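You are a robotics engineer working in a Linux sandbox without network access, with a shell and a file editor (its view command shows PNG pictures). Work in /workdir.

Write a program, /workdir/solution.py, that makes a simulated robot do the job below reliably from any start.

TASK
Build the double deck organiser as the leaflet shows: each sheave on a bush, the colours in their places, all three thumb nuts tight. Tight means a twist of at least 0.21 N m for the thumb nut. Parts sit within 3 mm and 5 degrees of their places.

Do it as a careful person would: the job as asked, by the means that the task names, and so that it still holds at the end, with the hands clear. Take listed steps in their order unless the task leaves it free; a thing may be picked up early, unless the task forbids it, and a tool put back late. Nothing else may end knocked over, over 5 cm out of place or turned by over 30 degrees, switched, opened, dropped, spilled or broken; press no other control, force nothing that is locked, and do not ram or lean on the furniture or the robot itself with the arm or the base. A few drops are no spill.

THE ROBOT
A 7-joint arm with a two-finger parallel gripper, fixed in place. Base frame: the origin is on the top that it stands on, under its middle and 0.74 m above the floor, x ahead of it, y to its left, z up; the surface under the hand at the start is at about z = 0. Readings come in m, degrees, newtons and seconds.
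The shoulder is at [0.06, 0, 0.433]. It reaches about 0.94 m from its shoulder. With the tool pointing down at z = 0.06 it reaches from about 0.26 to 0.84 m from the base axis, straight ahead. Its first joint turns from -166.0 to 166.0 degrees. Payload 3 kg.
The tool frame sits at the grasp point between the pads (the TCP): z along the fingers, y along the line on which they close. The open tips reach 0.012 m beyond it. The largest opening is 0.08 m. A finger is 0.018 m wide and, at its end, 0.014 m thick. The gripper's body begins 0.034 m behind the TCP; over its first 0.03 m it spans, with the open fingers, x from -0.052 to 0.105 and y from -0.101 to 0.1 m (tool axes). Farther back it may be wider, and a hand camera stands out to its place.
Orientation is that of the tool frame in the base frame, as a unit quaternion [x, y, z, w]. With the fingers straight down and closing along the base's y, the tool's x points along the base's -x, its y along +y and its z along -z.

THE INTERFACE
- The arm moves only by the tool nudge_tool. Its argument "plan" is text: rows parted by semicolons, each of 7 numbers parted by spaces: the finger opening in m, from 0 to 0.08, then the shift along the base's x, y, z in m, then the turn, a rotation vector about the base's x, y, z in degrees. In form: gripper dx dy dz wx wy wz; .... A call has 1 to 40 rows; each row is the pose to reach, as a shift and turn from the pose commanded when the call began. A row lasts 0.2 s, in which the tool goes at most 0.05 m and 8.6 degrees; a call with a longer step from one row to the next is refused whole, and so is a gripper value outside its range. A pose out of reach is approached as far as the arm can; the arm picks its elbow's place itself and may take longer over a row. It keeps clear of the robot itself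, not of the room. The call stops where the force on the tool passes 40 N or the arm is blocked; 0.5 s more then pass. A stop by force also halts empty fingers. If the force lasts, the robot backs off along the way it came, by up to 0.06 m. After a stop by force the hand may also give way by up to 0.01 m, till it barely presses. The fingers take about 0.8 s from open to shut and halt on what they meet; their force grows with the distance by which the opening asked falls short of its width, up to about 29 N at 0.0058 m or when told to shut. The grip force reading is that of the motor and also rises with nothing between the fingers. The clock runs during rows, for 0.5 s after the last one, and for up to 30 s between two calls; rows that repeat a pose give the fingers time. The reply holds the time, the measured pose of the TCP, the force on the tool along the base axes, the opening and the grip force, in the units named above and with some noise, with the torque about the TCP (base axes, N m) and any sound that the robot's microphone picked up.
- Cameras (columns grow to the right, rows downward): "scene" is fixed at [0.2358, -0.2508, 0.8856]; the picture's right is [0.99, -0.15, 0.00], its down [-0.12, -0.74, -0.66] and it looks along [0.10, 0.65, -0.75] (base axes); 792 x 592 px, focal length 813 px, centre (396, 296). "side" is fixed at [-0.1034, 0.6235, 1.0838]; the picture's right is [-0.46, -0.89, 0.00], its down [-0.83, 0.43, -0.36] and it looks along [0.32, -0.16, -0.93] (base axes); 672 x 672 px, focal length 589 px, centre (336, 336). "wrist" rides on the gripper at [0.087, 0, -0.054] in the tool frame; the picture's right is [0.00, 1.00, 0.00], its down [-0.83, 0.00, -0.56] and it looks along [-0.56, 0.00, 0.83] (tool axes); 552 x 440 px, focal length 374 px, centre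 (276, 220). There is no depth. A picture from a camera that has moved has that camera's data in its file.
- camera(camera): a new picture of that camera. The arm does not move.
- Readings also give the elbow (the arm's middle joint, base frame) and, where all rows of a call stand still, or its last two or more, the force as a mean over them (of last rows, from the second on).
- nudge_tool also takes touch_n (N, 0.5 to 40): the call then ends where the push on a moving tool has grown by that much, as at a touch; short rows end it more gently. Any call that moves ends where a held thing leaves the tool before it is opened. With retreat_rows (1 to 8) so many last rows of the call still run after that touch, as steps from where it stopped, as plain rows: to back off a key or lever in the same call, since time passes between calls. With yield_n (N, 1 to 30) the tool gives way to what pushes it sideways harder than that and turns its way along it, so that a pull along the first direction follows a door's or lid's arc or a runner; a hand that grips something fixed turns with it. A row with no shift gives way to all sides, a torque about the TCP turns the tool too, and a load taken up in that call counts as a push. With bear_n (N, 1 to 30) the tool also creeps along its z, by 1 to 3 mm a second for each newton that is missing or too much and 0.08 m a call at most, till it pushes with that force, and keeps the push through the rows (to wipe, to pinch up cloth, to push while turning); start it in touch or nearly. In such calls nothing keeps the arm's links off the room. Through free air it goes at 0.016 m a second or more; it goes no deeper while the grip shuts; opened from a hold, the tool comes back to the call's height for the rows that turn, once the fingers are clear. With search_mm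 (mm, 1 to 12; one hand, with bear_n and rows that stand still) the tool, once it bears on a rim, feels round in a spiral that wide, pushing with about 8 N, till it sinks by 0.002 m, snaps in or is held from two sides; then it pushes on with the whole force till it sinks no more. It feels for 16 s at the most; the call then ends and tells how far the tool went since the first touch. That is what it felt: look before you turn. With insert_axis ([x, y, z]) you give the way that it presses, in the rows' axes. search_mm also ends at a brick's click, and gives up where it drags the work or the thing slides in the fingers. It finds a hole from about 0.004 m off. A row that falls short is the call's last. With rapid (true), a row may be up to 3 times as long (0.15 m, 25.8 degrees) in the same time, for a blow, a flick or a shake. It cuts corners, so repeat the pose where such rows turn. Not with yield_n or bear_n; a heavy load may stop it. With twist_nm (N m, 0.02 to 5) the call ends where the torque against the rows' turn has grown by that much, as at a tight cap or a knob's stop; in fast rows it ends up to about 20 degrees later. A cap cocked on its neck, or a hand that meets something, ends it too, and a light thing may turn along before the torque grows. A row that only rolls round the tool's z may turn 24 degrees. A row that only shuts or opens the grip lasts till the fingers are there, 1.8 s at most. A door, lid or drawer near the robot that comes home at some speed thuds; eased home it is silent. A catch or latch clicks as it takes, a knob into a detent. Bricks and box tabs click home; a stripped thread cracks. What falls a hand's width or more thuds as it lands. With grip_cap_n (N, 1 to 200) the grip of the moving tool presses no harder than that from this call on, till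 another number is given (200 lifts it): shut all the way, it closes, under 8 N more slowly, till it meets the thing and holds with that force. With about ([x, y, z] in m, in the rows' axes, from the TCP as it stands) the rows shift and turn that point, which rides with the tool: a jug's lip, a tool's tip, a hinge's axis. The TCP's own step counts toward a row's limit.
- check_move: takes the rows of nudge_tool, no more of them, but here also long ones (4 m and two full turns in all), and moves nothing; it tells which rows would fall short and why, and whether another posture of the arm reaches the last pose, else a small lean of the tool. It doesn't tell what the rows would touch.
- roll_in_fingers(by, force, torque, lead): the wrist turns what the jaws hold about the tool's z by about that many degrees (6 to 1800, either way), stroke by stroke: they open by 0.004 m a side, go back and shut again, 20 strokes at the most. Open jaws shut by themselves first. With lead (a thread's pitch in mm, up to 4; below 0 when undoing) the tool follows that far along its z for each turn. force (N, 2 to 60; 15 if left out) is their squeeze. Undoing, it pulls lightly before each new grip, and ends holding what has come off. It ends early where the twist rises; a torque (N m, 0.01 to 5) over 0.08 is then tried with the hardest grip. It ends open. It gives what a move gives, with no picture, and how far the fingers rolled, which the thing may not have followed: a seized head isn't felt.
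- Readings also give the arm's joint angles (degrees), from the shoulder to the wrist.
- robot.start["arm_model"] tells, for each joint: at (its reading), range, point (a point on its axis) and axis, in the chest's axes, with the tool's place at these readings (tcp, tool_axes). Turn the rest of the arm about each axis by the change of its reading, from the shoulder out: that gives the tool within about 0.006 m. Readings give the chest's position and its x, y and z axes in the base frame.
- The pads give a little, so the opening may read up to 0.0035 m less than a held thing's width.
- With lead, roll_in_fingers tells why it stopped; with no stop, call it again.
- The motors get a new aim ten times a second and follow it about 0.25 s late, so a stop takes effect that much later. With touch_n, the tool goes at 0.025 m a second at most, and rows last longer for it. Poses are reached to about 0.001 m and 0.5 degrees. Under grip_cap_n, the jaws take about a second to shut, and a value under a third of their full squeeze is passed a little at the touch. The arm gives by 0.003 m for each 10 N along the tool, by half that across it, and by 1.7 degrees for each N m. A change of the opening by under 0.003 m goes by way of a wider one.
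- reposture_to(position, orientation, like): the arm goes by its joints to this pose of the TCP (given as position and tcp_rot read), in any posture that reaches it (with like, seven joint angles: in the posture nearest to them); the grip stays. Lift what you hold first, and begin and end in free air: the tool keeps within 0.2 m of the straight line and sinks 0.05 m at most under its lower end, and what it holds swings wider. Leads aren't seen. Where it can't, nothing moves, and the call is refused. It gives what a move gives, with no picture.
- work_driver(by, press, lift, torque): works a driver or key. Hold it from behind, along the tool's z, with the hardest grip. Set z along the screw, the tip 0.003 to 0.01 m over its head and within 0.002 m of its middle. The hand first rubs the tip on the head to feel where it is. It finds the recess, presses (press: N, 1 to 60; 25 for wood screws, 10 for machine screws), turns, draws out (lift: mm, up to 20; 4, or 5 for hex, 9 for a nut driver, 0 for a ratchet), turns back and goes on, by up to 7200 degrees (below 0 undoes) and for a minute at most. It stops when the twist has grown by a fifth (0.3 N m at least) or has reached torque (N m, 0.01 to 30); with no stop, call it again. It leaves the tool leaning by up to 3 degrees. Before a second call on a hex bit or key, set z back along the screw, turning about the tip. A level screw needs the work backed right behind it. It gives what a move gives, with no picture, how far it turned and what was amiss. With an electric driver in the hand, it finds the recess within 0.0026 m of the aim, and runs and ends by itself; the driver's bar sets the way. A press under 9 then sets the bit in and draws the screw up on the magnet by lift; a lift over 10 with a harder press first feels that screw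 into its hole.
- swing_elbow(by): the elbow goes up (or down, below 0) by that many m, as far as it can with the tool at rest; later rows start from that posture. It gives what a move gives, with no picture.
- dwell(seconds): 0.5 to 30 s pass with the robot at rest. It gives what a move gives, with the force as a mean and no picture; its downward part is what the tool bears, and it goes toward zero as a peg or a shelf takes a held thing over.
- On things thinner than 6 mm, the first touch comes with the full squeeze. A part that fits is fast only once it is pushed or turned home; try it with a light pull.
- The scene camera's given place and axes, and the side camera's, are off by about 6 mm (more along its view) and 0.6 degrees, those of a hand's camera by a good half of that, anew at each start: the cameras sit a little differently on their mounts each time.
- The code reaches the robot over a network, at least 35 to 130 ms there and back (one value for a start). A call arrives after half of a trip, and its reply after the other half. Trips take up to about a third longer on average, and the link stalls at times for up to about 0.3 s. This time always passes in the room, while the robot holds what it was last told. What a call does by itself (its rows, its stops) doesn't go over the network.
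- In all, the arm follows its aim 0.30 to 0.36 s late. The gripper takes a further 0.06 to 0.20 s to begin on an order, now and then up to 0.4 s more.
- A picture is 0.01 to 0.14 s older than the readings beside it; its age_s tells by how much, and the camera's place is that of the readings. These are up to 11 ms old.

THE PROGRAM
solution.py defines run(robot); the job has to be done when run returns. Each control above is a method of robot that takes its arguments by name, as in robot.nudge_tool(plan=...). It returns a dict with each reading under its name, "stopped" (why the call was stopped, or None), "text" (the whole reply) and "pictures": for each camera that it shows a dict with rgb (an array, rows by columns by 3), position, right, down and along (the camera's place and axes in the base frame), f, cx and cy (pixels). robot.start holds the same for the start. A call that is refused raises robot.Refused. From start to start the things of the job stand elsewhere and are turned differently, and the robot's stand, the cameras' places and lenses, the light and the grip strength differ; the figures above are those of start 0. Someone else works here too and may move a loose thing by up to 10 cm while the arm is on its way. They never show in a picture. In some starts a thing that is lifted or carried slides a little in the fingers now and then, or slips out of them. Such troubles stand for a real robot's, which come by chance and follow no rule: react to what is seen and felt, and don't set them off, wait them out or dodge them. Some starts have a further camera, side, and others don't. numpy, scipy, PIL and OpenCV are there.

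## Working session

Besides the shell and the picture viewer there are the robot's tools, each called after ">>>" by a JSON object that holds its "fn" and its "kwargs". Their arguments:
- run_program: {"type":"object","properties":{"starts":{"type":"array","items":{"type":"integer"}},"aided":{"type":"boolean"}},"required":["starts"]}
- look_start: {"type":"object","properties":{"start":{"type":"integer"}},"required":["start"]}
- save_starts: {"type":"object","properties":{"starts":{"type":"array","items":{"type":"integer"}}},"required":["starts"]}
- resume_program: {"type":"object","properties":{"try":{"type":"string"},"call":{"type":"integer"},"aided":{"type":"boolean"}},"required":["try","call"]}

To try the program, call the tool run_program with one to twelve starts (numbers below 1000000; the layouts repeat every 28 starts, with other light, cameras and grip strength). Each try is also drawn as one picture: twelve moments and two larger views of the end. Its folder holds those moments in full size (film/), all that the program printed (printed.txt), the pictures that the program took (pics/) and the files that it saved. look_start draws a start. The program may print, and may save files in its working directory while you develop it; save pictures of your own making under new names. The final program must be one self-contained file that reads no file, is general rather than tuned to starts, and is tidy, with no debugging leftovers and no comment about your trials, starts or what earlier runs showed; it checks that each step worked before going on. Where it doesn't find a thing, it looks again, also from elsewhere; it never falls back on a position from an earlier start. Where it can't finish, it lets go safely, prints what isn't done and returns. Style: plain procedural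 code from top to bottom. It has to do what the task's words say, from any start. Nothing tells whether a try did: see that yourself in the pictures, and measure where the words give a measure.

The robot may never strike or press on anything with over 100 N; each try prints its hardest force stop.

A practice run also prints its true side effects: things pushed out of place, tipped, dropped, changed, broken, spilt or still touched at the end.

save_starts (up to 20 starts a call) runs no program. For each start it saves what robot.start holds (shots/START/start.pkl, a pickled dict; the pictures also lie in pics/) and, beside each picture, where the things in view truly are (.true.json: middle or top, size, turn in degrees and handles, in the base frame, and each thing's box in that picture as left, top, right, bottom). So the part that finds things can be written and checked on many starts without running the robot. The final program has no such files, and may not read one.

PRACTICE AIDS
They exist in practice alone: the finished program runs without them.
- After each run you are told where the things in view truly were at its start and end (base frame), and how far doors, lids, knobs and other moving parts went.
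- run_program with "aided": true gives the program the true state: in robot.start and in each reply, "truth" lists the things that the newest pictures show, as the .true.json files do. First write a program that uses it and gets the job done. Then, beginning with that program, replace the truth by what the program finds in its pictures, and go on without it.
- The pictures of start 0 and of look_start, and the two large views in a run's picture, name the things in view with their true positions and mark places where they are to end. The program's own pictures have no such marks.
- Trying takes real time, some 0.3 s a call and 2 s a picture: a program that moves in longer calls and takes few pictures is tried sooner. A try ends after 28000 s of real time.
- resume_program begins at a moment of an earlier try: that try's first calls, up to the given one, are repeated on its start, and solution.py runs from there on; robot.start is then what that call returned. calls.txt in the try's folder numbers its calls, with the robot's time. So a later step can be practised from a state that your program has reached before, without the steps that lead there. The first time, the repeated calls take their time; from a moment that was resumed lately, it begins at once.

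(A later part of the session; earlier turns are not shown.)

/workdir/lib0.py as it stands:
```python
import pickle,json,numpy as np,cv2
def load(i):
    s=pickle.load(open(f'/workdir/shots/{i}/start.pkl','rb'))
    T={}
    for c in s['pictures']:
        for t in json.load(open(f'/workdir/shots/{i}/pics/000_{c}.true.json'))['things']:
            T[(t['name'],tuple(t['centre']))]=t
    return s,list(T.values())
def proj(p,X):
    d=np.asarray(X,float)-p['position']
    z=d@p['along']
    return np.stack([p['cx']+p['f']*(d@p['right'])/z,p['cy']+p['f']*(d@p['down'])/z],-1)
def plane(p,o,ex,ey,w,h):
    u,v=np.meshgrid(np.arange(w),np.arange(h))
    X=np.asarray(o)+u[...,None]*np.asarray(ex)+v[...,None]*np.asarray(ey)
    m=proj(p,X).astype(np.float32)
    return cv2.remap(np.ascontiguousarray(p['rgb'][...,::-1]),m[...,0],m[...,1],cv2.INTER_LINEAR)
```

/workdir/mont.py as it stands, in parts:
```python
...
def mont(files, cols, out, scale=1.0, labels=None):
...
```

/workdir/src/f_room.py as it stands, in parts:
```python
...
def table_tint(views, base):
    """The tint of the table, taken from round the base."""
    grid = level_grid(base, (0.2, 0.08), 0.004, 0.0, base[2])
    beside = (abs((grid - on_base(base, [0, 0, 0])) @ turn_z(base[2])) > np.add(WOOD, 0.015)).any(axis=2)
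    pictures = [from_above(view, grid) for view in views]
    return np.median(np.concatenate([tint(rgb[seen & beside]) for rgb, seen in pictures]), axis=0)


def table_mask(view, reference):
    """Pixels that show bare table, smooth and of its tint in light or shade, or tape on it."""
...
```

```bash
cd /workdir && cat src/e_parts.py src/f_room.py src/g_survey.py src/z_collect.py dev.py
```

```text
# ---------------------------------------------------------------- finding the parts

def edge_field(views, grid):
    """Edges on a level grid, as doubled directions averaged over the views, and its colours."""
    cell = np.linalg.norm(grid[0, 1] - grid[0, 0])
    field, colour, count = np.zeros(grid.shape[:2], np.complex64), 0.0, 0.0
    for view in views:
        rgb, seen = from_above(view, grid)
        cells_per_pixel = (view["eye"][2] - grid[0, 0, 2]) / view["f"] / cell
        level = cv2.GaussianBlur(np.log(rgb + 25.0), (0, 0), 0.6 * max(cells_per_pixel, 1.0))
        dx, dy = (cv2.Sobel(level, -1, n, 1 - n, scale=max(cells_per_pixel, 1.0) / 8) for n in (1, 0))
        xx, yy, xy = (np.einsum("ijk,ijk->ij", a, b) for a, b in ((dx, dx), (dy, dy), (dx, dy)))
        seen = cv2.erode(seen.astype(np.uint8), np.ones((5, 5)))
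        field += seen * (xx - yy + 2j * xy) / (xx + yy + 0.004)
        colour, count = colour + rgb * seen[..., None], count + seen.astype(np.float32)
    count = np.maximum(count, 1.0)
    return field / count, colour / count[..., None]


def circle(radius, count=72):
    """Points and normals of a circle, as complex numbers."""
    normals = np.exp(2j * np.pi * np.arange(count) / count)
    return radius * normals, normals


def rectangle(half_length, half_width):
    along, across = np.linspace(-half_length, half_length, 48), np.linspace(-half_width, half_width, 24)
    points = np.r_[along + 1j * half_width, along - 1j * half_width, 1j * across + half_length, 1j * across - half_length]
    return points, np.r_[np.full(48, 1j), np.full(48, -1j), np.ones(24), -np.ones(24)]


def outline_score(field, cell, outline, yaw=0.0):
    """For each cell, how much of the outline, centred there, lies on edges that run its way."""
    turn = np.exp(1j * np.radians(yaw))
    points, normals = outline[0] * turn / cell, outline[1] * turn
    reach = int(abs(points).max()) + 2
    kernel = np.zeros((2 * reach + 1,) * 2, np.complex64)
    for right, down in ((0, 0), (0, 1), (1, 0), (1, 1)):
        x, y = np.floor(points.real) + right, np.floor(points.imag) + down
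        share = (1 - abs(points.real - x)) * (1 - abs(points.imag - y)) / len(points)
        np.add.at(kernel, (y.astype(int) + reach, x.astype(int) + reach), share * normals ** 2)
    return sum(cv2.filter2D(np.ascontiguousarray(part(field)), -1, np.ascontiguousarray(part(kernel)),
                            borderType=cv2.BORDER_CONSTANT) for part in (np.real, np.imag))


def peaks(score, spacing, least):
    """Rows and columns of the local maxima, best first."""
    rows, columns = np.nonzero((score == ndimage.maximum_filter(score, 2 * spacing + 1)) & (score > least))
    order = np.argsort(-score[rows, columns])
    return list(zip(rows[order], columns[order]))


def colour_at(colour, row, column, offsets):
    """Median colour at offsets, in cells, from a cell."""
    return np.median(sample(colour, np.dstack([column + offsets.real, row + offsets.imag]))[0], axis=0)


def sheave_colour(tone):
    """The name of a colour, given as a multiple of the table's."""
    hue = cv2.cvtColor((tone / tone.max()).astype(np.float32)[None, None], cv2.COLOR_RGB2HSV)[0, 0, 0]
    name = min(HUES, key=lambda colour: abs(wrap(hue - HUES[colour])))
    if tone.max() > (1.15 if name == "green" else 1.5) * tone.min():
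        return name
    return "white" if tone.mean() > 1.0 else "black"


def summit(score, grid, row, column):
    """Place of a peak, finer than the grid."""
    shift = np.zeros(2)
    if 0 < row < len(score) - 1 and 0 < column < len(score.T) - 1:
        lines = np.array([score[row, column - 1:column + 2], score[row - 1:row + 2, column]])
        shift = steepest(lines, np.arange(-1.0, 2.0))[0]
    return grid[row, column, :2] + shift * np.linalg.norm(grid[0, 1] - grid[0, 0])


def table_round(colour, row, column, offsets, reference):
    """The table's colour round a thing, and the share of its surroundings that is table."""
    ring = sample(colour, np.dstack([column + offsets.real, row + offsets.imag]))[0]
    alike = (np.linalg.norm(tint(ring) - reference, axis=1) < 0.16) & (ring.min(axis=1) > 15)
    return (np.percentile(ring[alike], 70, axis=0) if alike.any() else np.ones(3)), alike.mean()


def find_rings(views, centre, half, cell, reference):
    """Bushes, sheaves and nuts that lie flat on the table."""
    grid = level_grid(centre, half, cell, 0.0143)
    field, colour = edge_field(views, grid)
    found = []
    for kind, (radius, bore, _) in RINGS.items():
        rim, hole = (outline_score(field, cell, circle(r)).clip(0) for r in (radius - 0.0004, bore + 0.0002))
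        score = np.sqrt(rim * hole)
        for row, column in peaks(score, int(radius / cell), 0.4):
            table, share = table_round(colour, row, column, circle((radius + 0.014) / cell)[0], reference)
            tone = (colour_at(colour, row, column, circle((radius + bore) / 2 / cell)[0]) + 1.0) / table
            brass = tone[1] > 1.28 * tone[2]
            if share > 0.3 and (kind == "sheave" or brass == (kind == "bush")):
                found.append({"kind": kind, "name": sheave_colour(tone) + " sheave" if kind == "sheave" else kind,
                              "at": np.r_[summit(score, grid, row, column), 0.0], "yaw": 0.0, "lying": False,
                              "score": float(score[row, column])})
    return found


def plate_outline():
    holes = [(circle(PLATE_HOLE, 24)[0] + x, circle(PLATE_HOLE, 24)[1]) for x in STUDS]
    return tuple(np.concatenate(both) for both in zip(rectangle(*PLATE[:2]), *holes))


def find_plates(views, centre, half, cell, reference, yaws=range(0, 180, 2)):
    """Plates that lie level, on the rack or on the table."""
    found = []
    for rest in (RACK_TOP, 0.0):
        grid = level_grid(centre, half, cell, rest + PLATE[2] - 0.0003)
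        field, colour = edge_field(views, grid)
        scores = np.array([outline_score(field, cell, plate_outline(), yaw) for yaw in yaws])
        for row, column in peaks(scores.max(axis=0), int(0.02 / cell), 0.35):
            best = scores[:, row, column].argmax()
            turn = np.exp(1j * np.radians(yaws[best])) / cell
            table, share = table_round(colour, row, column, rectangle(0.11, 0.04)[0] * turn, reference)
            tone = np.mean(colour_at(colour, row, column, rectangle(0.085, 0.012)[0] * turn) / table)
            if share > 0.15:
                found.append({"kind": "plate", "name": "middle plate" if tone > 0.85 else "cover plate",
                              "at": np.r_[summit(scores[best], grid, row, column), rest], "yaw": float(yaws[best]),
                              "lying": False, "score": float(scores[best, row, column]), "tone": tone})
    return found


def overlap(first, second):
    if first["kind"] == "plate":
        first, second = second, first
    offset = (first["at"] - second["at"]) @ turn_z(second["yaw"])
    if second["kind"] == "plate":
        return abs(offset[0]) < PLATE[0] and abs(offset[1]) < PLATE[1] + 0.004
    return np.hypot(*offset[:2]) < 0.8 * (RINGS[first["kind"]][0] + RINGS[second["kind"]][0])


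def sift_finds(job, found):
    """Keep the finds that lie on the open table; where two overlap, the clearer one."""
    kept = []
    for part in sorted(found, key=lambda p: -p["score"] - (p["kind"] == "plate")):
        off_base = abs((part["at"] - on_base(job["base"], [0, 0, 0])) @ turn_z(job["base"][2]))[:2] > WOOD[:2]
        if (job["room"]["open"][cells(job["room"], part["at"])] and off_base.any()
                and not any(overlap(part, other) for other in kept)):
            kept.append(part)
    return kept


# ---------------------------------------------------------------- what stands in the way

def tint(rgb):
    """Colour without brightness."""
    level = np.log(np.asarray(rgb, np.float32) + 8.0)
    return np.stack([level[..., 1] - level[..., 0], level[..., 1] - level[..., 2]], axis=-1)


def table_tint(views, base):
    """The tint of the table, taken from round the base."""
    grid = level_grid(base, (0.2, 0.08), 0.004, 0.0, base[2])
    beside = (abs((grid - on_base(base, [0, 0, 0])) @ turn_z(base[2])) > np.add(WOOD, 0.015)).any(axis=2)
    pictures = [from_above(view, grid) for view in views]
    return np.median(np.concatenate([tint(rgb[seen & beside]) for rgb, seen in pictures]), axis=0)


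def table_mask(view, reference):
    """Pixels that show bare table, smooth and of its tint in light or shade, or tape on it."""
    rgb = cv2.GaussianBlur(view["rgb"].astype(np.float32), (0, 0), 1.2)
    level = np.log(rgb + 25.0)
    rough = np.sqrt(sum((cv2.Sobel(level, -1, n, 1 - n, scale=1 / 8) ** 2).sum(axis=2) for n in (0, 1)))
    smooth = (rough < 0.035) & view["free"]
    off = tint(rgb) - reference
    alike = smooth & (np.linalg.norm(off, axis=2) < 0.08)
    if alike.mean() < 0.03:
        return alike
    off -= np.median(off[alike], axis=0)
    shade = np.log(rgb[..., 1] + 8.0) - np.log(np.median(rgb[..., 1][alike]) + 8.0)
    warm = 0.05 + 0.22 * (-shade).clip(0, 0.7)
    alike = smooth & (off[..., 0] > -warm) & (off[..., 0] < 0.08) & (abs(off[..., 1]) < 0.09) & (shade > -1.2)
    alike = cv2.morphologyEx((alike & (shade < 0.7)).astype(np.uint8), cv2.MORPH_OPEN, np.ones((5, 5)))
    _, patches, sizes, _ = cv2.connectedComponentsWithStats(alike)
    table = ((alike > 0) & (sizes[patches, cv2.CC_STAT_AREA] > 2000)).astype(np.uint8)
    hue = cv2.cvtColor(rgb / 255.0, cv2.COLOR_RGB2HSV)[..., 0]
    tape = cv2.dilate(((redness(rgb) > 0.1) & (hue > 16) & (hue < 40)).astype(np.uint8), np.ones((11, 11)))
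    return (table | (tape & cv2.morphologyEx(table, cv2.MORPH_CLOSE, np.ones((21, 21))))) > 0


def table_votes(views, points):
    """How many views see bare table through each point, and how many can tell at all."""
    table, seen = np.zeros((2, *points.shape[:2]), np.float32)
    for view in views:
        pixels = project(view, points)
        visible = sample(view["telling"], pixels) > 0.99
        table += visible * sample(view["table"], pixels)
        seen += visible
    return table, seen


def discount(views, points):
    """Pixels that show a known thing, the hull of these points, tell nothing of the table."""
    for view in views:
        ahead = points[(points - view["eye"]) @ view["axes"][:, 2] > 0.03]
        if len(ahead) > 2:
            hull = cv2.convexHull(project(view, ahead).round().astype(np.int32))
            cv2.fillConvexPoly(view["telling"], hull, 0)
            cv2.polylines(view["telling"], [hull], True, 0, 9)


def block(low, high, spacing):
    """Points on the faces of a box."""
    axes = [np.linspace(a, b, 2 + int((b - a) / spacing)) for a, b in zip(low, high)]
    points = np.stack(np.meshgrid(*axes), axis=-1).reshape(-1, 3)
    return points[(np.isclose(points, low) | np.isclose(points, high)).any(axis=1)]


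def drum(radius, low, high, spacing):
    """Points on the side of a cylinder about z."""
    ring = circle(radius, int(2 * np.pi * radius / spacing) + 1)[0]
    return np.array([[p.real, p.imag, z] for z in np.linspace(low, high, 2 + int((high - low) / spacing)) for p in ring])


def body(part):
    """Points on a part's surface, from the middle of its underside."""
    if part["kind"] == "plate":
        return block((-PLATE[0], -PLATE[1], 0), PLATE, 0.007) @ turn_z(part["yaw"]).T
    radius, _, height = RINGS[part["kind"]]
    if part["lying"]:
        return (drum(radius, -height / 2, height / 2, 0.005)[:, ::-1] + radius * UP) @ turn_z(part["yaw"]).T
    return drum(radius, 0, height, 0.005)


def rack_under(plate):
    """Points round the stretch of the rack on which a plate lies."""
    return block((-0.072, -0.036, 0), (0.072, 0.036, RACK_TOP), 0.03) @ turn_z(plate["yaw"]).T + plate["at"] * [1, 1, 0]


def find_boards(views, matches):
    """The leaning leaflets: printed planes, with axes along the foot, up the slope and off the face."""
    misses, points = cross_rays(matches)
    points = points[(abs(misses) < 0.7) & (points[:, 2] > 0.02)]
    chance = np.random.default_rng(0)
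    boards = []
    while len(points) > 25 and len(boards) < 3:
        trios = points[chance.integers(len(points), size=(3000, 3))]
        normals = np.cross(trios[:, 1] - trios[:, 0], trios[:, 2] - trios[:, 0])
        normals /= np.linalg.norm(normals, axis=1)[:, None] + 1e-12
        offsets = points[None] - trios[:, :1]
        on = (abs(np.einsum("ijk,ik->ij", offsets, normals)) < 0.003) & (np.linalg.norm(offsets, axis=2) < 0.25)
        on = on[(on.sum(axis=1) * (abs(abs(normals[:, 2]) - 0.5) < 0.25)).argmax()]
        if on.sum() < 25:
            break
        middle = np.median(points[on], axis=0)
        centroid = points[on].mean(axis=0)
        normal = np.linalg.svd(points[on] - centroid, full_matrices=False)[2][2]
        normal *= np.sign(normal[2])
        along = np.cross(UP, normal) / np.hypot(*normal[:2])
        slope = np.cross(normal, along)
        foot = centroid + along * ((middle - centroid) @ along) - slope * centroid[2] / slope[2]
        steps = np.arange(-0.6, 0.6001, 0.002)
        strip = foot + steps[:, None] * along + np.arange(0.02, 0.11, 0.005)[:, None, None] * slope
        table, seen = table_votes(views, strip)
        beside = steps[table.sum(axis=0) > 0.3 * seen.sum(axis=0) - 0.1]
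        ends = beside[beside < 0].max(initial=-0.6) + 0.003, beside[beside > 0].min(initial=0.6) - 0.003
        board = {"foot": foot, "axes": np.column_stack([along, slope, normal]), "ends": ends}
        if 0.25 < normal[2] < 0.75 and ends[1] - ends[0] > 0.1:
            boards.append(board)
        local = (points - foot) @ board["axes"]
        points = points[~on & ~((abs(local[:, 2]) < 0.03) & (local[:, 0] > ends[0]) & (local[:, 0] < ends[1]))]
    return boards


def find_walls(views, grid, bare):
    """Long straight edges of the table with wood beyond them, as (point, outward normal)."""
    wood = sum(seen * np.where(redness(rgb) > 0.15, 1.0, -1.0) for rgb, seen in (from_above(v, grid) for v in views)) > 0
    wide = cv2.morphologyEx(wood.astype(np.uint8), cv2.MORPH_OPEN, np.ones((25, 25)))
    rim = (wide > cv2.erode(wide, np.ones((3, 3)))) & (cv2.dilate(bare.astype(np.uint8), np.ones((9, 9))) > 0)
    points, table = grid[rim][:, :2], grid[bare][::20, :2]
    chance = np.random.default_rng(0)
    walls = []
    for _ in range(4):
        if len(points) < 80:
            break
        pairs = points[chance.integers(len(points), size=(300, 2))]
        pairs = pairs[np.linalg.norm(pairs[:, 0] - pairs[:, 1], axis=1) > 0.01]
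        normals = (pairs[:, 1] - pairs[:, 0])[:, ::-1] * [1, -1]
        normals /= np.linalg.norm(normals, axis=1)[:, None]
        on = abs(np.einsum("ijk,ik->ij", points[None] - pairs[:, :1], normals)) < 0.003
        on = on[on.sum(axis=1).argmax()]
        point = points[on].mean(axis=0)
        normal = np.linalg.svd(points[on] - point, full_matrices=False)[2][-1]
        normal *= np.sign(normal @ point)
        if on.sum() >= 80 and np.mean((table - point) @ normal > 0.01) < 0.01:
            walls.append((point, normal))
        points = points[~on]
    return walls


def board_heights(board, grid):
    """Height of a leaflet over each cell; -1 beside it."""
    offsets = grid - board["foot"]
    along, normal = offsets @ board["axes"][:, 0], board["axes"][:, 2]
    height = -(offsets @ normal) / normal[2]
    inside = (along > board["ends"][0]) & (along < board["ends"][1]) & (height > 0)
    return np.where(inside, np.minimum(height, BOARD_TOP), -1.0)


def map_room(views, matches, base, reference):
    """The table as a grid, with the leaflets, the robot's stand and the walls."""
    for view in views:
        view["table"], view["telling"] = table_mask(view, reference), view["free"].astype(np.uint8)
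    grid = level_grid(base, 0.66, CELL, 0.0)
    fixed = np.full(grid.shape[:2], -1.0, np.float32)
    for board in find_boards(views, matches):
        fixed = np.maximum(fixed, board_heights(board, grid), dtype=np.float32)
        face = block((board["ends"][0], 0, -0.001), (board["ends"][1], BOARD_TOP / board["axes"][2, 1], 0), 0.04)
        discount(views, face @ board["axes"].T + board["foot"])
    low, high = STAND
    fixed[((grid > low) & (grid < high))[..., :2].all(axis=2)] = high[2]
    discount(views, block(low, high, 0.05))
    table, seen = table_votes(views, grid)
    beyond = np.full(fixed.shape, -1.0)
    for point, normal in find_walls(views, grid, table > 0.3 * seen):
        beyond = np.maximum(beyond, (grid[..., :2] - point) @ normal)
    return {"grid": grid, "fixed": fixed, "beyond": beyond, "open": (fixed < 0) & (beyond < 0)}


def map_other_things(room, views, base, parts):
    """Add whatever else stands on the table, as high as no view sees the table through it."""
    discount(views, on_base(base, block((-WOOD[0], -WOOD[1], 0), WOOD, 0.05)))
    discount(views, on_base(base, block((STUDS[2], -0.004, 0), (STUDS[0], 0.004, STUD_TOP), 0.05)))
    for part in parts:
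        discount(views, body(part) + part["at"])
        if part["kind"] == "plate":
            discount(views, rack_under(part))
    table, seen = table_votes(views, room["grid"])
    covered = (table <= 0.3 * seen) & (seen > 1) & (cv2.erode(room["open"].astype(np.uint8), np.ones((11, 11))) > 0)
    levels, tops = np.arange(0.004, 0.125, 0.004), []
    for feet in np.array_split(room["grid"][covered], 1 + np.count_nonzero(covered) // 20000):
        table, seen = table_votes(views, feet[:, None] + levels[:, None] * UP)
        tops.append(0.004 * np.cumprod((table <= 0.2 * seen) & (seen > 1), axis=1).sum(axis=1))
    things = np.full(covered.shape, -1.0, np.float32)
    things[covered] = np.concatenate(tops)
    things[things < 0.034] = -1.0
    room["fixed"] = np.maximum(room["fixed"], cv2.dilate(things, disc(2)))


def disc(radius):
    return (np.hypot(*np.mgrid[-radius:radius + 1, -radius:radius + 1]) <= radius + 0.3).astype(np.uint8)


def cells(room, points):
    """Rows and columns of the room's grid under these points."""
    index = np.rint((points[..., :2] - room["grid"][0, 0, :2]) / CELL).astype(np.int32).clip(0, len(room["grid"]) - 1)
    return index[..., 1], index[..., 0]


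# ---------------------------------------------------------------- looking round

def viewpoint(target, height, yaw, tilt):
    """The pose at which the camera, at this height, has the target in mid-picture."""
    axes = tool_axes([0, 0, 0, yaw, tilt])
    along = axes @ CAMERA_AXES[:, 2]
    eye = np.r_[target[:2], 0.0] + along * height / along[2]
    place = eye - axes @ CAMERA_IN_TOOL
    return np.r_[place, yaw_within_range(yaw, place), tilt]


def locate_base(job):
    """Rough place and line of the base, seen from close to the robot: (x, y, yaw)."""
    here = job["pose"]
    hints = [(0.0, *here[:2], 0.0)]
    for name, picture in job["reading"]["pictures"].items():
        if name != "wrist":
            view = {"rgb": picture["rgb"], "f": picture["f"], "centre": np.array([picture["cx"], picture["cy"]]),
                    "eye": np.array(picture["position"]), "free": np.ones(picture["rgb"].shape[:2], bool),
                    "axes": np.column_stack([picture["right"], picture["down"], picture["along"]])}
            hints.append(spot_base(view, (0, 0), 0.8, range(0, 180, 9), 0.005))
    first = bearing(max(hints)[1:3])
    move(job, np.r_[here[:2], max(here[2], HIGH), here[3:]])
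    move(job, np.r_[turn_z(bearing(here)) @ [NEAR, 0, HIGH], here[3:]])
    for swing in (0, 35, -35, 70, -70, 105, -105, 140, -140):
        angle = wrap(first + swing)
        pose = np.r_[turn_z(angle) @ [NEAR, 0, HIGH], angle, 5.0]
        if not (reachable(job, [pose]) and move(job, pose)):
            continue
        view = take_view(job)
        score, x, y, yaw = spot_base(view, turn_z(angle) @ [0.55, 0, 0], 0.42, range(0, 180, 6), 0.004)
        if score > 0.5:
            return np.array(spot_base(view, (x, y), 0.16, yaw + np.arange(-5, 6), 0.001)[1:])
    return None


def survey(job, base, looks):
    """Take pictures round the base. A look is (along, across, height, yaw, tilt), with
    along, across and yaw counted away from the robot."""
    along = turn_z(base[2])[:, 0]
    across = np.cross(UP, along)
    along, across = (axis * np.copysign(1.0, axis[:2] @ base[:2]) for axis in (along, across))
    hand = np.cross(across, along)[2]
    views = []
    for a, b, height, yaw, tilt in looks:
        pose = viewpoint(np.r_[base[:2], 0.0] + a * along + b * across, height, bearing(across) + hand * yaw, tilt)
        if reachable(job, [pose]) and move(job, pose):
            views.append(take_view(job))
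    return views


def run(robot):
    import pickle
    job = {"robot": robot, "reading": robot.start, "opening": 0.08, "mount": np.zeros(6)}
    adopt_measured_pose(job)
    base = locate_base(job)
    wide = survey(job, base, WIDE_LOOKS)
    close = survey(job, base, CLOSE_LOOKS)
    print(np.round(base, 3), len(wide), len(close))
    pickle.dump((base, wide, close), open("views.pkl", "wb"))
import glob,pickle,time,json,os
for f in sorted(glob.glob('/workdir/src/[a-y]_*.py')): exec(open(f).read())
from lib0 import load
from mont import mont
def datasets():
    D={}
    for f in sorted(glob.glob('/workdir/runs/*/views.pkl')):
        D[int(f.split('start')[1].split('/')[0])]=f
    return D
```

```bash
cd /workdir && cat src/d_cal.py; cat mech1.py
```

```text
# ---------------------------------------------------------------- camera mount and base

def match_features(views):
    """Features seen in two views each, as (view, view, pixels, pixels)."""
    sift = cv2.SIFT_create(900, contrastThreshold=0.02, enable_precise_upscale=True)
    found = []
    for view in views:
        points, looks = sift.detectAndCompute(cv2.cvtColor(view["rgb"], cv2.COLOR_RGB2GRAY),
                                              view["free"].astype(np.uint8))
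        if len(points) > 10:
            found.append((view, np.array([point.pt for point in points]), looks))
    matches = []
    for n, (first, pixels1, looks1) in enumerate(found):
        for second, pixels2, looks2 in found[:n]:
            pairs = [(a.queryIdx, a.trainIdx) for a, b in cv2.BFMatcher().knnMatch(looks1, looks2, k=2)
                     if a.distance < 0.7 * b.distance]
            if len(pairs) > 5:
                i, j = np.array(pairs).T
                miss, points = cross_rays([(first, second, pixels1[i], pixels2[j])])
                good = (abs(miss) < 25) & (points[:, 2] > -0.05) & (points[:, 2] < 0.33)
                matches.append((first, second, pixels1[i[good]], pixels2[j[good]]))
    return matches


def cross_rays(matches):
    """For each match: by how many pixels its two rays miss each other, and where they meet."""
    misses, points = [], []
    for first, second, pixels1, pixels2 in matches:
        a, b, baseline = rays(first, pixels1), rays(second, pixels2), second["eye"] - first["eye"]
        normal = np.cross(a, b)
        sine = np.linalg.norm(normal, axis=1) + 1e-9
        reach_a, reach_b = ((np.cross(baseline, ray) * normal).sum(axis=1) / sine ** 2 for ray in (b, a))
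        misses.append(normal @ baseline / sine / np.hypot(reach_a, reach_b) * first["f"])
        points.append(first["eye"] + a * reach_a[:, None])
    return np.concatenate(misses), np.concatenate(points)


def on_base(base, points):
    return np.asarray(points) @ turn_z(base[2]).T + [base[0], base[1], 0.0]


def bed_outline(view, base):
    """Points of the bed's outline as this view sees it, and the same a little farther out."""
    eye = (view["eye"] - [base[0], base[1], 0.0]) @ turn_z(base[2])
    points, outward = [], []
    for axis, count in ((0, 10), (1, 24)):
        for sign in (-1, 1):
            side = np.zeros((count, 3))
            side[:, axis] = sign * BED[axis]
            side[:, 1 - axis] = np.linspace(-1, 1, count) * (BED[1 - axis] - 0.004)
            side[:, 2] = BED_EDGE[0] if sign * eye[axis] > BED[axis] else BED_EDGE[1]
            points.append(side)
            outward.append(side + sign * 0.001 * np.eye(3)[axis])
    return on_base(base, np.concatenate(points)), on_base(base, np.concatenate(outward))


def edge_normals(view, points, outward):
    """Pixels of points on level edges, and the unit normals of those edges in the picture."""
    pixels = project(view, points)
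    along = project(view, points + np.cross(UP, outward - points)) - pixels
    normals = along[:, ::-1] * [1, -1] / np.linalg.norm(along, axis=1)[:, None]
    return pixels, normals * np.sign(((project(view, outward) - pixels) * normals).sum(axis=1))[:, None]


def steepest(rises, steps):
    """Where each row of rises peaks, to a fraction of a step, and how high."""
    at = rises[:, 1:-1].argmax(axis=1) + 1
    before, peak, after = (rises[np.arange(len(at)), at + n] for n in (-1, 0, 1))
    fraction = np.clip(0.5 * (before - after) / np.minimum(before - 2 * peak + after, -1e-6), -1, 1)
    return steps[at] + fraction * (steps[1] - steps[0]), peak


def find_bed_edges(view, base, reach):
    """Where the dark bed gives way to wood, near to where its outline is expected."""
    pixels, normals = edge_normals(view, *bed_outline(view, base))
    steps = np.arange(-reach - 1.5, reach + 1.6, 0.5)
    lines = pixels[:, None] + steps[:, None] * normals[:, None]
    red = sample(view["rgb"][..., 0], lines)
    rises = (red[:, 4:] - red[:, :-4]) / (red[:, 4:] + red[:, :-4] + 200.0)
    offsets, strength = steepest(rises, steps[2:-2])
    good = (strength > 0.05) & (sample(view["free"], lines).min(axis=1) > 0.99)
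    return good, pixels + offsets[:, None] * normals, normals


def calibrate(views, matches, base):
    """Fit the error of the camera's mount and the base's pose to all views together."""
    scale = np.array([0.005] * 3 + [0.01] * 3)

    def feature_misses(mount):
        for view in views:
            place_camera(view, mount)
        return np.r_[cross_rays(matches)[0], 0.3 * mount / scale]

    def all_misses(values):
        misses = [0.5 * feature_misses(values[:6])]
        for view, (good, pixels, normals) in zip(views, edges):
            expected = project(view, bed_outline(view, values[6:9])[0])
            misses.append((((pixels - expected) * normals).sum(axis=1) - values[9])[good])
        return np.concatenate(misses)

    mount = np.zeros(6)
    for tolerance in (3.0, 1.0, 0.3):
        mount = least_squares(feature_misses, mount, loss="cauchy", f_scale=tolerance, x_scale=scale, ftol=1e-4).x
    feature_misses(mount)
    spots = np.array([spot_base(view, base, 0.16, base[2] + np.arange(-3, 3.1), 0.001) for view in views[-5:]])
    values = np.r_[mount, np.median(spots[spots[:, 0] > 0.6 * spots[:, 0].max(), 1:], axis=0), 0.0]
    for reach in (6.0, 3.0, 2.0):
        edges = [find_bed_edges(view, values[6:9], reach) for view in views]
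        values = least_squares(all_misses, values, loss="cauchy", f_scale=reach / 8, ftol=1e-5,
                               x_scale=np.r_[scale, 0.005, 0.005, 1.0, 1.0]).x
    misses = all_misses(values)[len(feature_misses(values[:6])):]
    return values[:6], values[6:9], np.count_nonzero(abs(misses) < 0.7)


def face_label(views, base):
    """The base's pose with its x toward the end that bears the orange label."""
    vote = 0.0
    for view in views:
        ends = [from_above(view, level_grid(on_base(base, [x, 0, 0]), (0.005, 0.016), 0.001, WOOD[2], base[2]))
                for x in (LABEL_X, -LABEL_X)]
        if all(seen.all() for _, seen in ends):
            first, second = (np.median(rgb[..., 0] - rgb[..., 2]) for rgb, _ in ends)
            vote += np.clip((first - second) / (abs(first) + abs(second) + 1.0), -0.1, 0.1)
    return base + [0.0, 0.0, 0.0 if vote > 0 else 180.0]
import numpy as np, pickle
from scipy.spatial.transform import Rotation as Rot
def run(robot):
    st={'r':robot.start,'g':0.08}
    T=robot.start['truth']
    L=open('log.txt','w'); log=[]
    st['cmd']=np.array(robot.start['position'])
    def down(yaw,tilt=0): return Rot.from_euler('z',yaw,degrees=True)*Rot.from_euler('y',tilt,degrees=True)*Rot.from_quat([0,1,0,0])
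    def note(tag,r):
        print(tag,r['clock'],r['position'],r['tcp_rot'],'F',r['force'],r['ft_torque'],'o',r['opening'],r['gripper_force'],r['stopped'],file=L,flush=True)
    def go(p,R,g=None,step=0.035,hold=0,tag='',**k):
        if g is not None: st['g']=g
        g=st['g']
        r=st['r']; d=np.array(p)-r['position']; w=(R*Rot.from_quat(r['tcp_rot']).inv()).as_rotvec(degrees=True)
        n=int(max(1,np.ceil(1.5*np.linalg.norm(d)/step),np.ceil(1.5*np.linalg.norm(w)/8)))
        t=np.minimum(1,np.arange(1,n+hold+1)/n); t=t*t*(3-2*t)
        rows=[f"{g} "+" ".join(f"{v:.5f}" for v in np.r_[d,w]*s) for s in t]
        r=st['r']=robot.nudge_tool(plan=";".join(rows),**k)
        st['cmd']=st['cmd']+d
        note(f"{tag} err {np.round((np.array(r['position'])-p)*1e3,1)} cmd {np.round((np.array(r['position'])-st['cmd'])*1e3,1)}",r)
        if k: print(r['text'],file=L)
        return r
    def grip(g):
        st['g']=g; r=st['r']=robot.nudge_tool(plan=f"{g} 0 0 0 0 0 0"); note('grip',r)
    def pic(c='wrist'):
        r=robot.camera(camera=c); log.append((st['r'],r)); return r
    stud=[np.array([0.375,0.425+s*0.062,0]) for s in (1,0,-1)]
    Z=np.array([0,0,1.])
    def get(n): return [np.array(t['centre'])*[1,1,0] for t in T if t['name']==n]
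    def do(p,k,w,zg,zend,yaw=90,yaw2=90,zb=0):
        R=down(yaw)
        go(p+Z*0.16,R,min(0.08,w+0.02),tag='over')
        go(p+Z*0.05,R); go(p+Z*zg,R,step=0.015,tag='down'); r=st['r']
        grip(0.0); off=np.array(st['r']['position'])-p
        go(p+Z*0.16,R,step=0.025,tag='lift')
        R=down(yaw2); off=down(yaw2-yaw+0).apply([0,0,0])+Rot.from_euler('z',yaw2-yaw,degrees=True).apply(off*[1,0,0] if yaw==0 else off*[0,1,0])
        q=stud[k]+off
        go(q+Z*0.16,R,tag='carry'); go(q+Z*(0.078+zg-zb+0.005),R,step=0.02,tag='above'); go(q+Z*(0.078+zg-zb+0.004),R,tag='fine'); pic()
        r=go(q+Z*zend,R,step=0.008,tag='insert',touch_n=5)
        return q,R
    def rel(q,R,w):
        grip(min(0.08,w+0.012)); go(q+Z*0.12,R,tag='up'); r=pic()
    B=get('axle bush')
    B=[B[i] for i in (5,2,1,4,0,3)] if 0 else B
    for k in range(3):
        q,R=do(B[k],k,0.02,0.014,0.048); rel(q,R,0.02)
    for k,c in enumerate(['red','white','green']):
        q,R=do(get(c+' sheave')[0],k,0.05,0.015,0.046); rel(q,R,0.05)
    q,R=do(get('middle plate')[0],1,0.04,0.024,0.048,zb=0.014); rel(q,R,0.04)
    for k in range(3):
        q,R=do(B[k+3],k,0.02,0.014,0.055); rel(q,R,0.02)
    for k,c in enumerate(['yellow','blue','black']):
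        q,R=do(get(c+' sheave')[0],k,0.05,0.015,0.057); rel(q,R,0.05)
    q,R=do(get('cover plate')[0],1,0.04,0.024,0.068,zb=0.014); rel(q,R,0.04)
    pic('scene'); pic('side')
    pickle.dump(log,open('log.pkl','wb'))
```

View /workdir/start0/pics/000_scene.png

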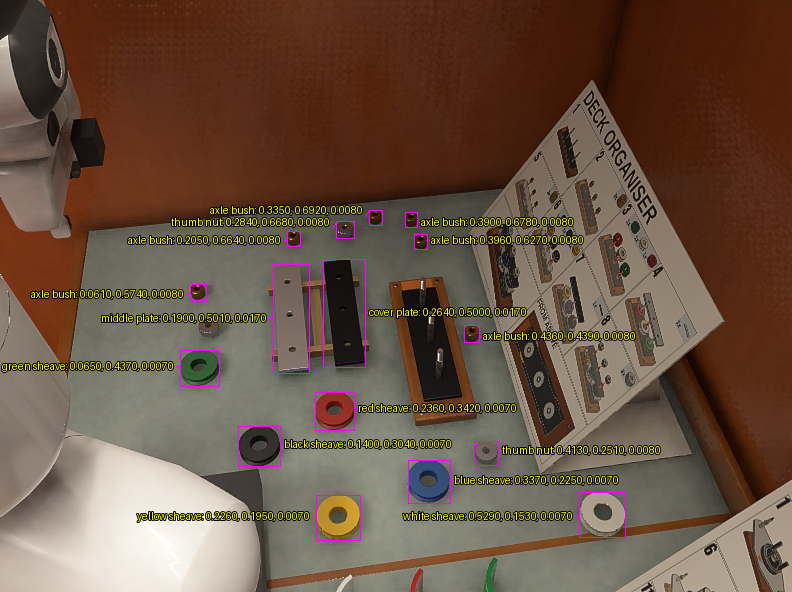

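```bash
cd /workdir && ls; ls runs v; cat mont.py lib0.py; ls -t *.py | head -5; python3 -c "
import json
for t in json.load(open('shots/26/pics/000_scene.true.json')): print(t)
" 2>&1 | head -50; ls shots/26 shots/26/pics
```

```text
base0.npy
base1.npy
base13.npy
base19.npy
base3.npy
base7.npy
cal.pkl
calib0.py
dev.py
lib0.py
lib1.py
mech1.py
mont.py
pics
runs
shots
solution.py
src
start0
t.py
v
runs:
003_start3
004_start0
005_start0
006_start0
006_start1
006_start13
006_start19
006_start3
006_start7
007_start1
008_start0
008_start3
009_start19
010_start1
011_start1
012_start0
012_start13
012_start21
013_start15
013_start2
013_start23
013_start26
013_start9
014_start1

v:
TB.pkl
a.png
b.png
c.png
cal0.pkl
cal13.pkl
cal15.pkl
cal2.pkl
cal21.pkl
cal23.pkl
cal26.pkl
cal9.pkl
room0.pkl
room13.pkl
room15.pkl
room2.pkl
room21.pkl
room23.pkl
room26.pkl
room9.pkl
sc0.png
sc12.png
sc24.png
sd0.png
sd12.png
sd24.png
t0.png
t1.png
wr0.png
wr12.png
wr24.png
import cv2, numpy as np, sys
def mont(files, cols, out, scale=1.0, labels=None):
    ims=[cv2.imread(f) if isinstance(f,str) else f for f in files]
    ims=[cv2.resize(i,None,fx=scale,fy=scale,interpolation=cv2.INTER_AREA if scale<1 else cv2.INTER_CUBIC) for i in ims]
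    h=max(i.shape[0] for i in ims); w=max(i.shape[1] for i in ims)
    rows=(len(ims)+cols-1)//cols
    M=np.zeros((rows*h,cols*w,3),np.uint8)
    for k,i in enumerate(ims):
        i=i.copy()
        cv2.putText(i,str(labels[k] if labels else k),(4,18),0,0.6,(0,255,255),2)
        M[k//cols*h:k//cols*h+i.shape[0],k%cols*w:k%cols*w+i.shape[1]]=i
    cv2.imwrite(out,M)
import pickle,json,numpy as np,cv2
def load(i):
    s=pickle.load(open(f'/workdir/shots/{i}/start.pkl','rb'))
    T={}
    for c in s['pictures']:
        for t in json.load(open(f'/workdir/shots/{i}/pics/000_{c}.true.json'))['things']:
            T[(t['name'],tuple(t['centre']))]=t
    return s,list(T.values())
def proj(p,X):
    d=np.asarray(X,float)-p['position']
    z=d@p['along']
    return np.stack([p['cx']+p['f']*(d@p['right'])/z,p['cy']+p['f']*(d@p['down'])/z],-1)
def plane(p,o,ex,ey,w,h):
    u,v=np.meshgrid(np.arange(w),np.arange(h))
    X=np.asarray(o)+u[...,None]*np.asarray(ex)+v[...,None]*np.asarray(ey)
    m=proj(p,X).astype(np.float32)
    return cv2.remap(np.ascontiguousarray(p['rgb'][...,::-1]),m[...,0],m[...,1],cv2.INTER_LINEAR)
t.py
solution.py
dev.py
mech1.py
calib0.py
time_s
things
shots/26:
pics
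start.pkl

shots/26/pics:
000_scene.json
000_scene.png
000_scene.true.json
000_side.json
000_side.png
000_side.true.json
000_wrist.json
000_wrist.png
000_wrist.true.json
```

```bash
cd /workdir && cat t.py; python3 -c "
from lib0 import load
s,T=load(26)
for t in T: print(t)
print(s.keys())
"; cat runs/014_start1/printed.txt | head -20; ls runs/014_start1
```

```text
exec(open('dev.py').read())
o=[]
for s in datasets():
    V,M,m,B=pickle.load(open(f'v/cal{s}.pkl','rb')); t=time.time(); _,T=load(s)
    ref=table_tint(V,B); W=V[:10]
    R=map_room(W,M,B,ref); job={'base':B,'room':R}; t1=time.time()
    P=sift_finds(job,find_rings(W,B,.5,.001,ref)+find_plates(W,B,.45,.002,ref)); t2=time.time()
    map_other_things(R,W,B,P)
    w=[]
    for f in P:
        d=[np.linalg.norm(f['at'][:2]-t['centre'][:2]) if f['name'] in t['name'] else 9 for t in T]; k=np.argmin(d)
        q=(f['at']-[B[0],B[1],0])@turn_z(B[2])
        if d[k]>.003: w.append(f"?{f['name']}{f['score']:.2f}({q[0]:.3f},{-q[1]:.3f})")
        elif f['kind']=='plate': w.append(f"{f['name'][:3]} {f['score']:.2f} tone {f['tone']:.2f} z{f['at'][2]} e{d[k]*1e3:.1f}")
    print(s,len(P),np.round([t1-t,t2-t1,time.time()-t2],1),*w)
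    H=R['fixed'].copy(); H[R['beyond']>0]=.3
    im=cv2.applyColorMap((H.clip(0,.15)/.15*255).astype(np.uint8),cv2.COLORMAP_TURBO); im[H<0]=255
    for p in P: r,c=cells(R,body(p)+p['at']); im[r,c]=0
    o.append(cv2.warpAffine(im,cv2.getRotationMatrix2D((330,330),B[2],1),(661,661))[180:580,50:520])
    pickle.dump((R,P,ref),open(f'v/room{s}.pkl','wb'))
mont(o,4,'v/a.png',0.9,list(datasets()))
{'name': 'axle bush', 'centre': [0.189, -0.246, 0.008], 'size': [0.02, 0.02, 0.015], 'yaw': 112.0, 'tilt': 0, 'foot_top_z': [0.0, 0.015], 'box': [465, 278, 480, 293]}
{'name': 'red sheave', 'centre': [0.253, -0.266, 0.007], 'size': [0.05, 0.05, 0.014], 'yaw': -172.0, 'tilt': 0, 'foot_top_z': [0.0, 0.014], 'box': [410, 261, 445, 296]}
{'name': 'axle bush', 'centre': [0.578, -0.411, 0.008], 'size': [0.02, 0.02, 0.015], 'yaw': 110.0, 'tilt': 0, 'foot_top_z': [0.0, 0.015], 'box': [193, 209, 207, 225]}
{'name': 'white sheave', 'centre': [0.128, -0.475, 0.007], 'size': [0.05, 0.05, 0.014], 'yaw': 27.0, 'tilt': 0, 'foot_top_z': [0.0, 0.014], 'box': [467, 128, 501, 161]}
{'name': 'axle bush', 'centre': [0.605, -0.326, 0.008], 'size': [0.02, 0.02, 0.015], 'yaw': -148.0, 'tilt': 0, 'foot_top_z': [0.0, 0.015], 'box': [179, 263, 194, 279]}
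{'name': 'green sheave', 'centre': [0.197, -0.182, 0.007], 'size': [0.05, 0.05, 0.014], 'yaw': 175.0, 'tilt': 0, 'foot_top_z': [0.0, 0.014], 'box': [458, 310, 494, 345]}
{'name': 'middle plate', 'centre': [0.408, -0.188, 0.017], 'size': [0.19, 0.04, 0.006], 'yaw': -172.0, 'tilt': 0, 'foot_top_z': [0.014, 0.02], 'box': [262, 310, 398, 371]}
{'name': 'axle bush', 'centre': [0.694, -0.536, 0.008], 'size': [0.02, 0.02, 0.015], 'yaw': -99.0, 'tilt': 0, 'foot_top_z': [0.0, 0.015], 'box': [111, 146, 126, 161]}
{'name': 'yellow sheave', 'centre': [0.272, -0.342, 0.007], 'size': [0.05, 0.05, 0.014], 'yaw': -69.0, 'tilt': 0, 'foot_top_z': [0.0, 0.014], 'box': [390, 216, 424, 251]}
{'name': 'axle bush', 'centre': [0.484, -0.092, 0.008], 'size': [0.02, 0.02, 0.015], 'yaw': 120.0, 'tilt': 0, 'foot_top_z': [0.0, 0.015], 'box': [278, 406, 293, 422]}
{'name': 'blue sheave', 'centre': [0.218, -0.421, 0.007], 'size': [0.05, 0.05, 0.014], 'yaw': 101.0, 'tilt': 0, 'foot_top_z': [0.0, 0.014], 'box': [417, 166, 450, 199]}
{'name': 'axle bush', 'centre': [0.654, -0.337, 0.008], 'size': [0.02, 0.02, 0.015], 'yaw': -32.0, 'tilt': 0, 'foot_top_z': [0.0, 0.015], 'box': [145, 260, 160, 276]}
{'name': 'black sheave', 'centre': [0.242, -0.088, 0.007], 'size': [0.05, 0.05, 0.014], 'yaw': -20.0, 'tilt': 0, 'foot_top_z': [0.0, 0.014], 'box': [438, 376, 475, 413]}
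{'name': 'cover plate', 'centre': [0.419, -0.261, 0.017], 'size': [0.19, 0.04, 0.006], 'yaw': -172.0, 'tilt': 0, 'foot_top_z': [0.014, 0.02], 'box': [250, 264, 383, 323]}
{'name': 'thumb nut', 'centre': [0.529, -0.12, 0.008], 'size': [0.028, 0.028, 0.015], 'yaw': 169.0, 'tilt': 0, 'foot_top_z': [0.0, 0.015], 'box': [241, 388, 261, 409]}
{'name': 'thumb nut', 'centre': [0.626, -0.412, 0.008], 'size': [0.028, 0.028, 0.015], 'yaw': -113.0, 'tilt': 0, 'foot_top_z': [0.0, 0.015], 'box': [158, 210, 178, 229]}
dict_keys(['stopped', 'text', 'clock', 'position', 'tcp_rot', 'force', 'ft_torque', 'opening', 'gripper_force', 'joint angles', 'elbow', 'chest position', 'chest axes', 'pictures', 'arm_model'])
wall [90.  0.] [0.1497, 0.6981, 0.1297] [-1.0, -5.0, 0.0] [0.0, -0.002, -0.037]
wall [ 90. -15.] [0.1498, 0.7115, 0.1294] [1.0, -7.0, 1.0] [-0.024, 0.007, -0.062]
wall [ 90. -25.] [0.1505, 0.722, 0.1301] [-2.0, -5.0, 0.0] [-0.035, -0.008, -0.065]
wall [ 90. -45.] [0.1493, 0.735, 0.1301] [0.0, -8.0, 1.0] [-0.003, 0.007, -0.003]
wall [ 80. -20.] [0.15, 0.7147, 0.1298] [1.0, -6.0, 0.0] [-0.021, 0.007, -0.06]
wall [100. -20.] [0.1491, 0.7144, 0.1298] [-1.0, -7.0, 0.0] [-0.021, -0.007, -0.058]
wall [70.  0.] [0.1495, 0.6957, 0.1303] [-1.0, -7.0, 1.0] [-0.009, 0.007, -0.057]
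wall [110.   0.] [0.1496, 0.6928, 0.1314] [-1.0, -4.0, -1.0] [0.036, -0.023, -0.101]
wall [0. 0.] [0.1513, 0.6462, 0.1294] [-1.0, -5.0, 1.0] [0.019, 0.019, -0.127]
wall [180.   0.] [0.1505, 0.6496, 0.13] [0.0, -10.0, 2.0] [-0.001, -0.008, -0.05]
wall [262.   0.] [0.1505, 0.6402, 0.1298] [-0.0, -5.0, -0.0] [-0.004, -0.004, -0.069]
wall low [ 90. -15.] [0.1705, 0.7115, 0.0446] [1.0, -5.0, 0.0] [-0.015, 0.013, -0.045]
leaf [  0. -20.] [0.5205, 0.4252, 0.1448] [-0.0, 0.0, 1.0] [-0.018, -0.03, -0.001]
leaf [  0. -20.] [0.56, 0.4253, 0.2115] [-0.0, 0.0, 2.0] [0.01, -0.003, -0.002]
leaf [  0. -20.] [0.5207, 0.5803, 0.1235] [-1.0, 1.0, 3.0] [-0.001, -0.006, -0.002]
calls.txt
film
film.png
pics
printed.txt
solution.py
```

```bash
cd /workdir && cat > t2.py <<'E'
exec(open('dev.py').read())
o=[]
for s in (0,13,23):
    V,M,m,B=pickle.load(open(f'v/cal{s}.pkl','rb'))
    ref=table_tint(V,B)
    for v in (V[0],V[1]):
        t=table_mask(v,ref); im=v['rgb'][...,::-1].copy(); 
        c,_=cv2.findContours(t.astype(np.uint8),cv2.RETR_LIST,cv2.CHAIN_APPROX_NONE); cv2.drawContours(im,c,-1,(255,0,255),1)
        o.append(im)
mont(o,3,'v/a.png',1.0)
E
python3 t2.py
```

```text
(no output)
```

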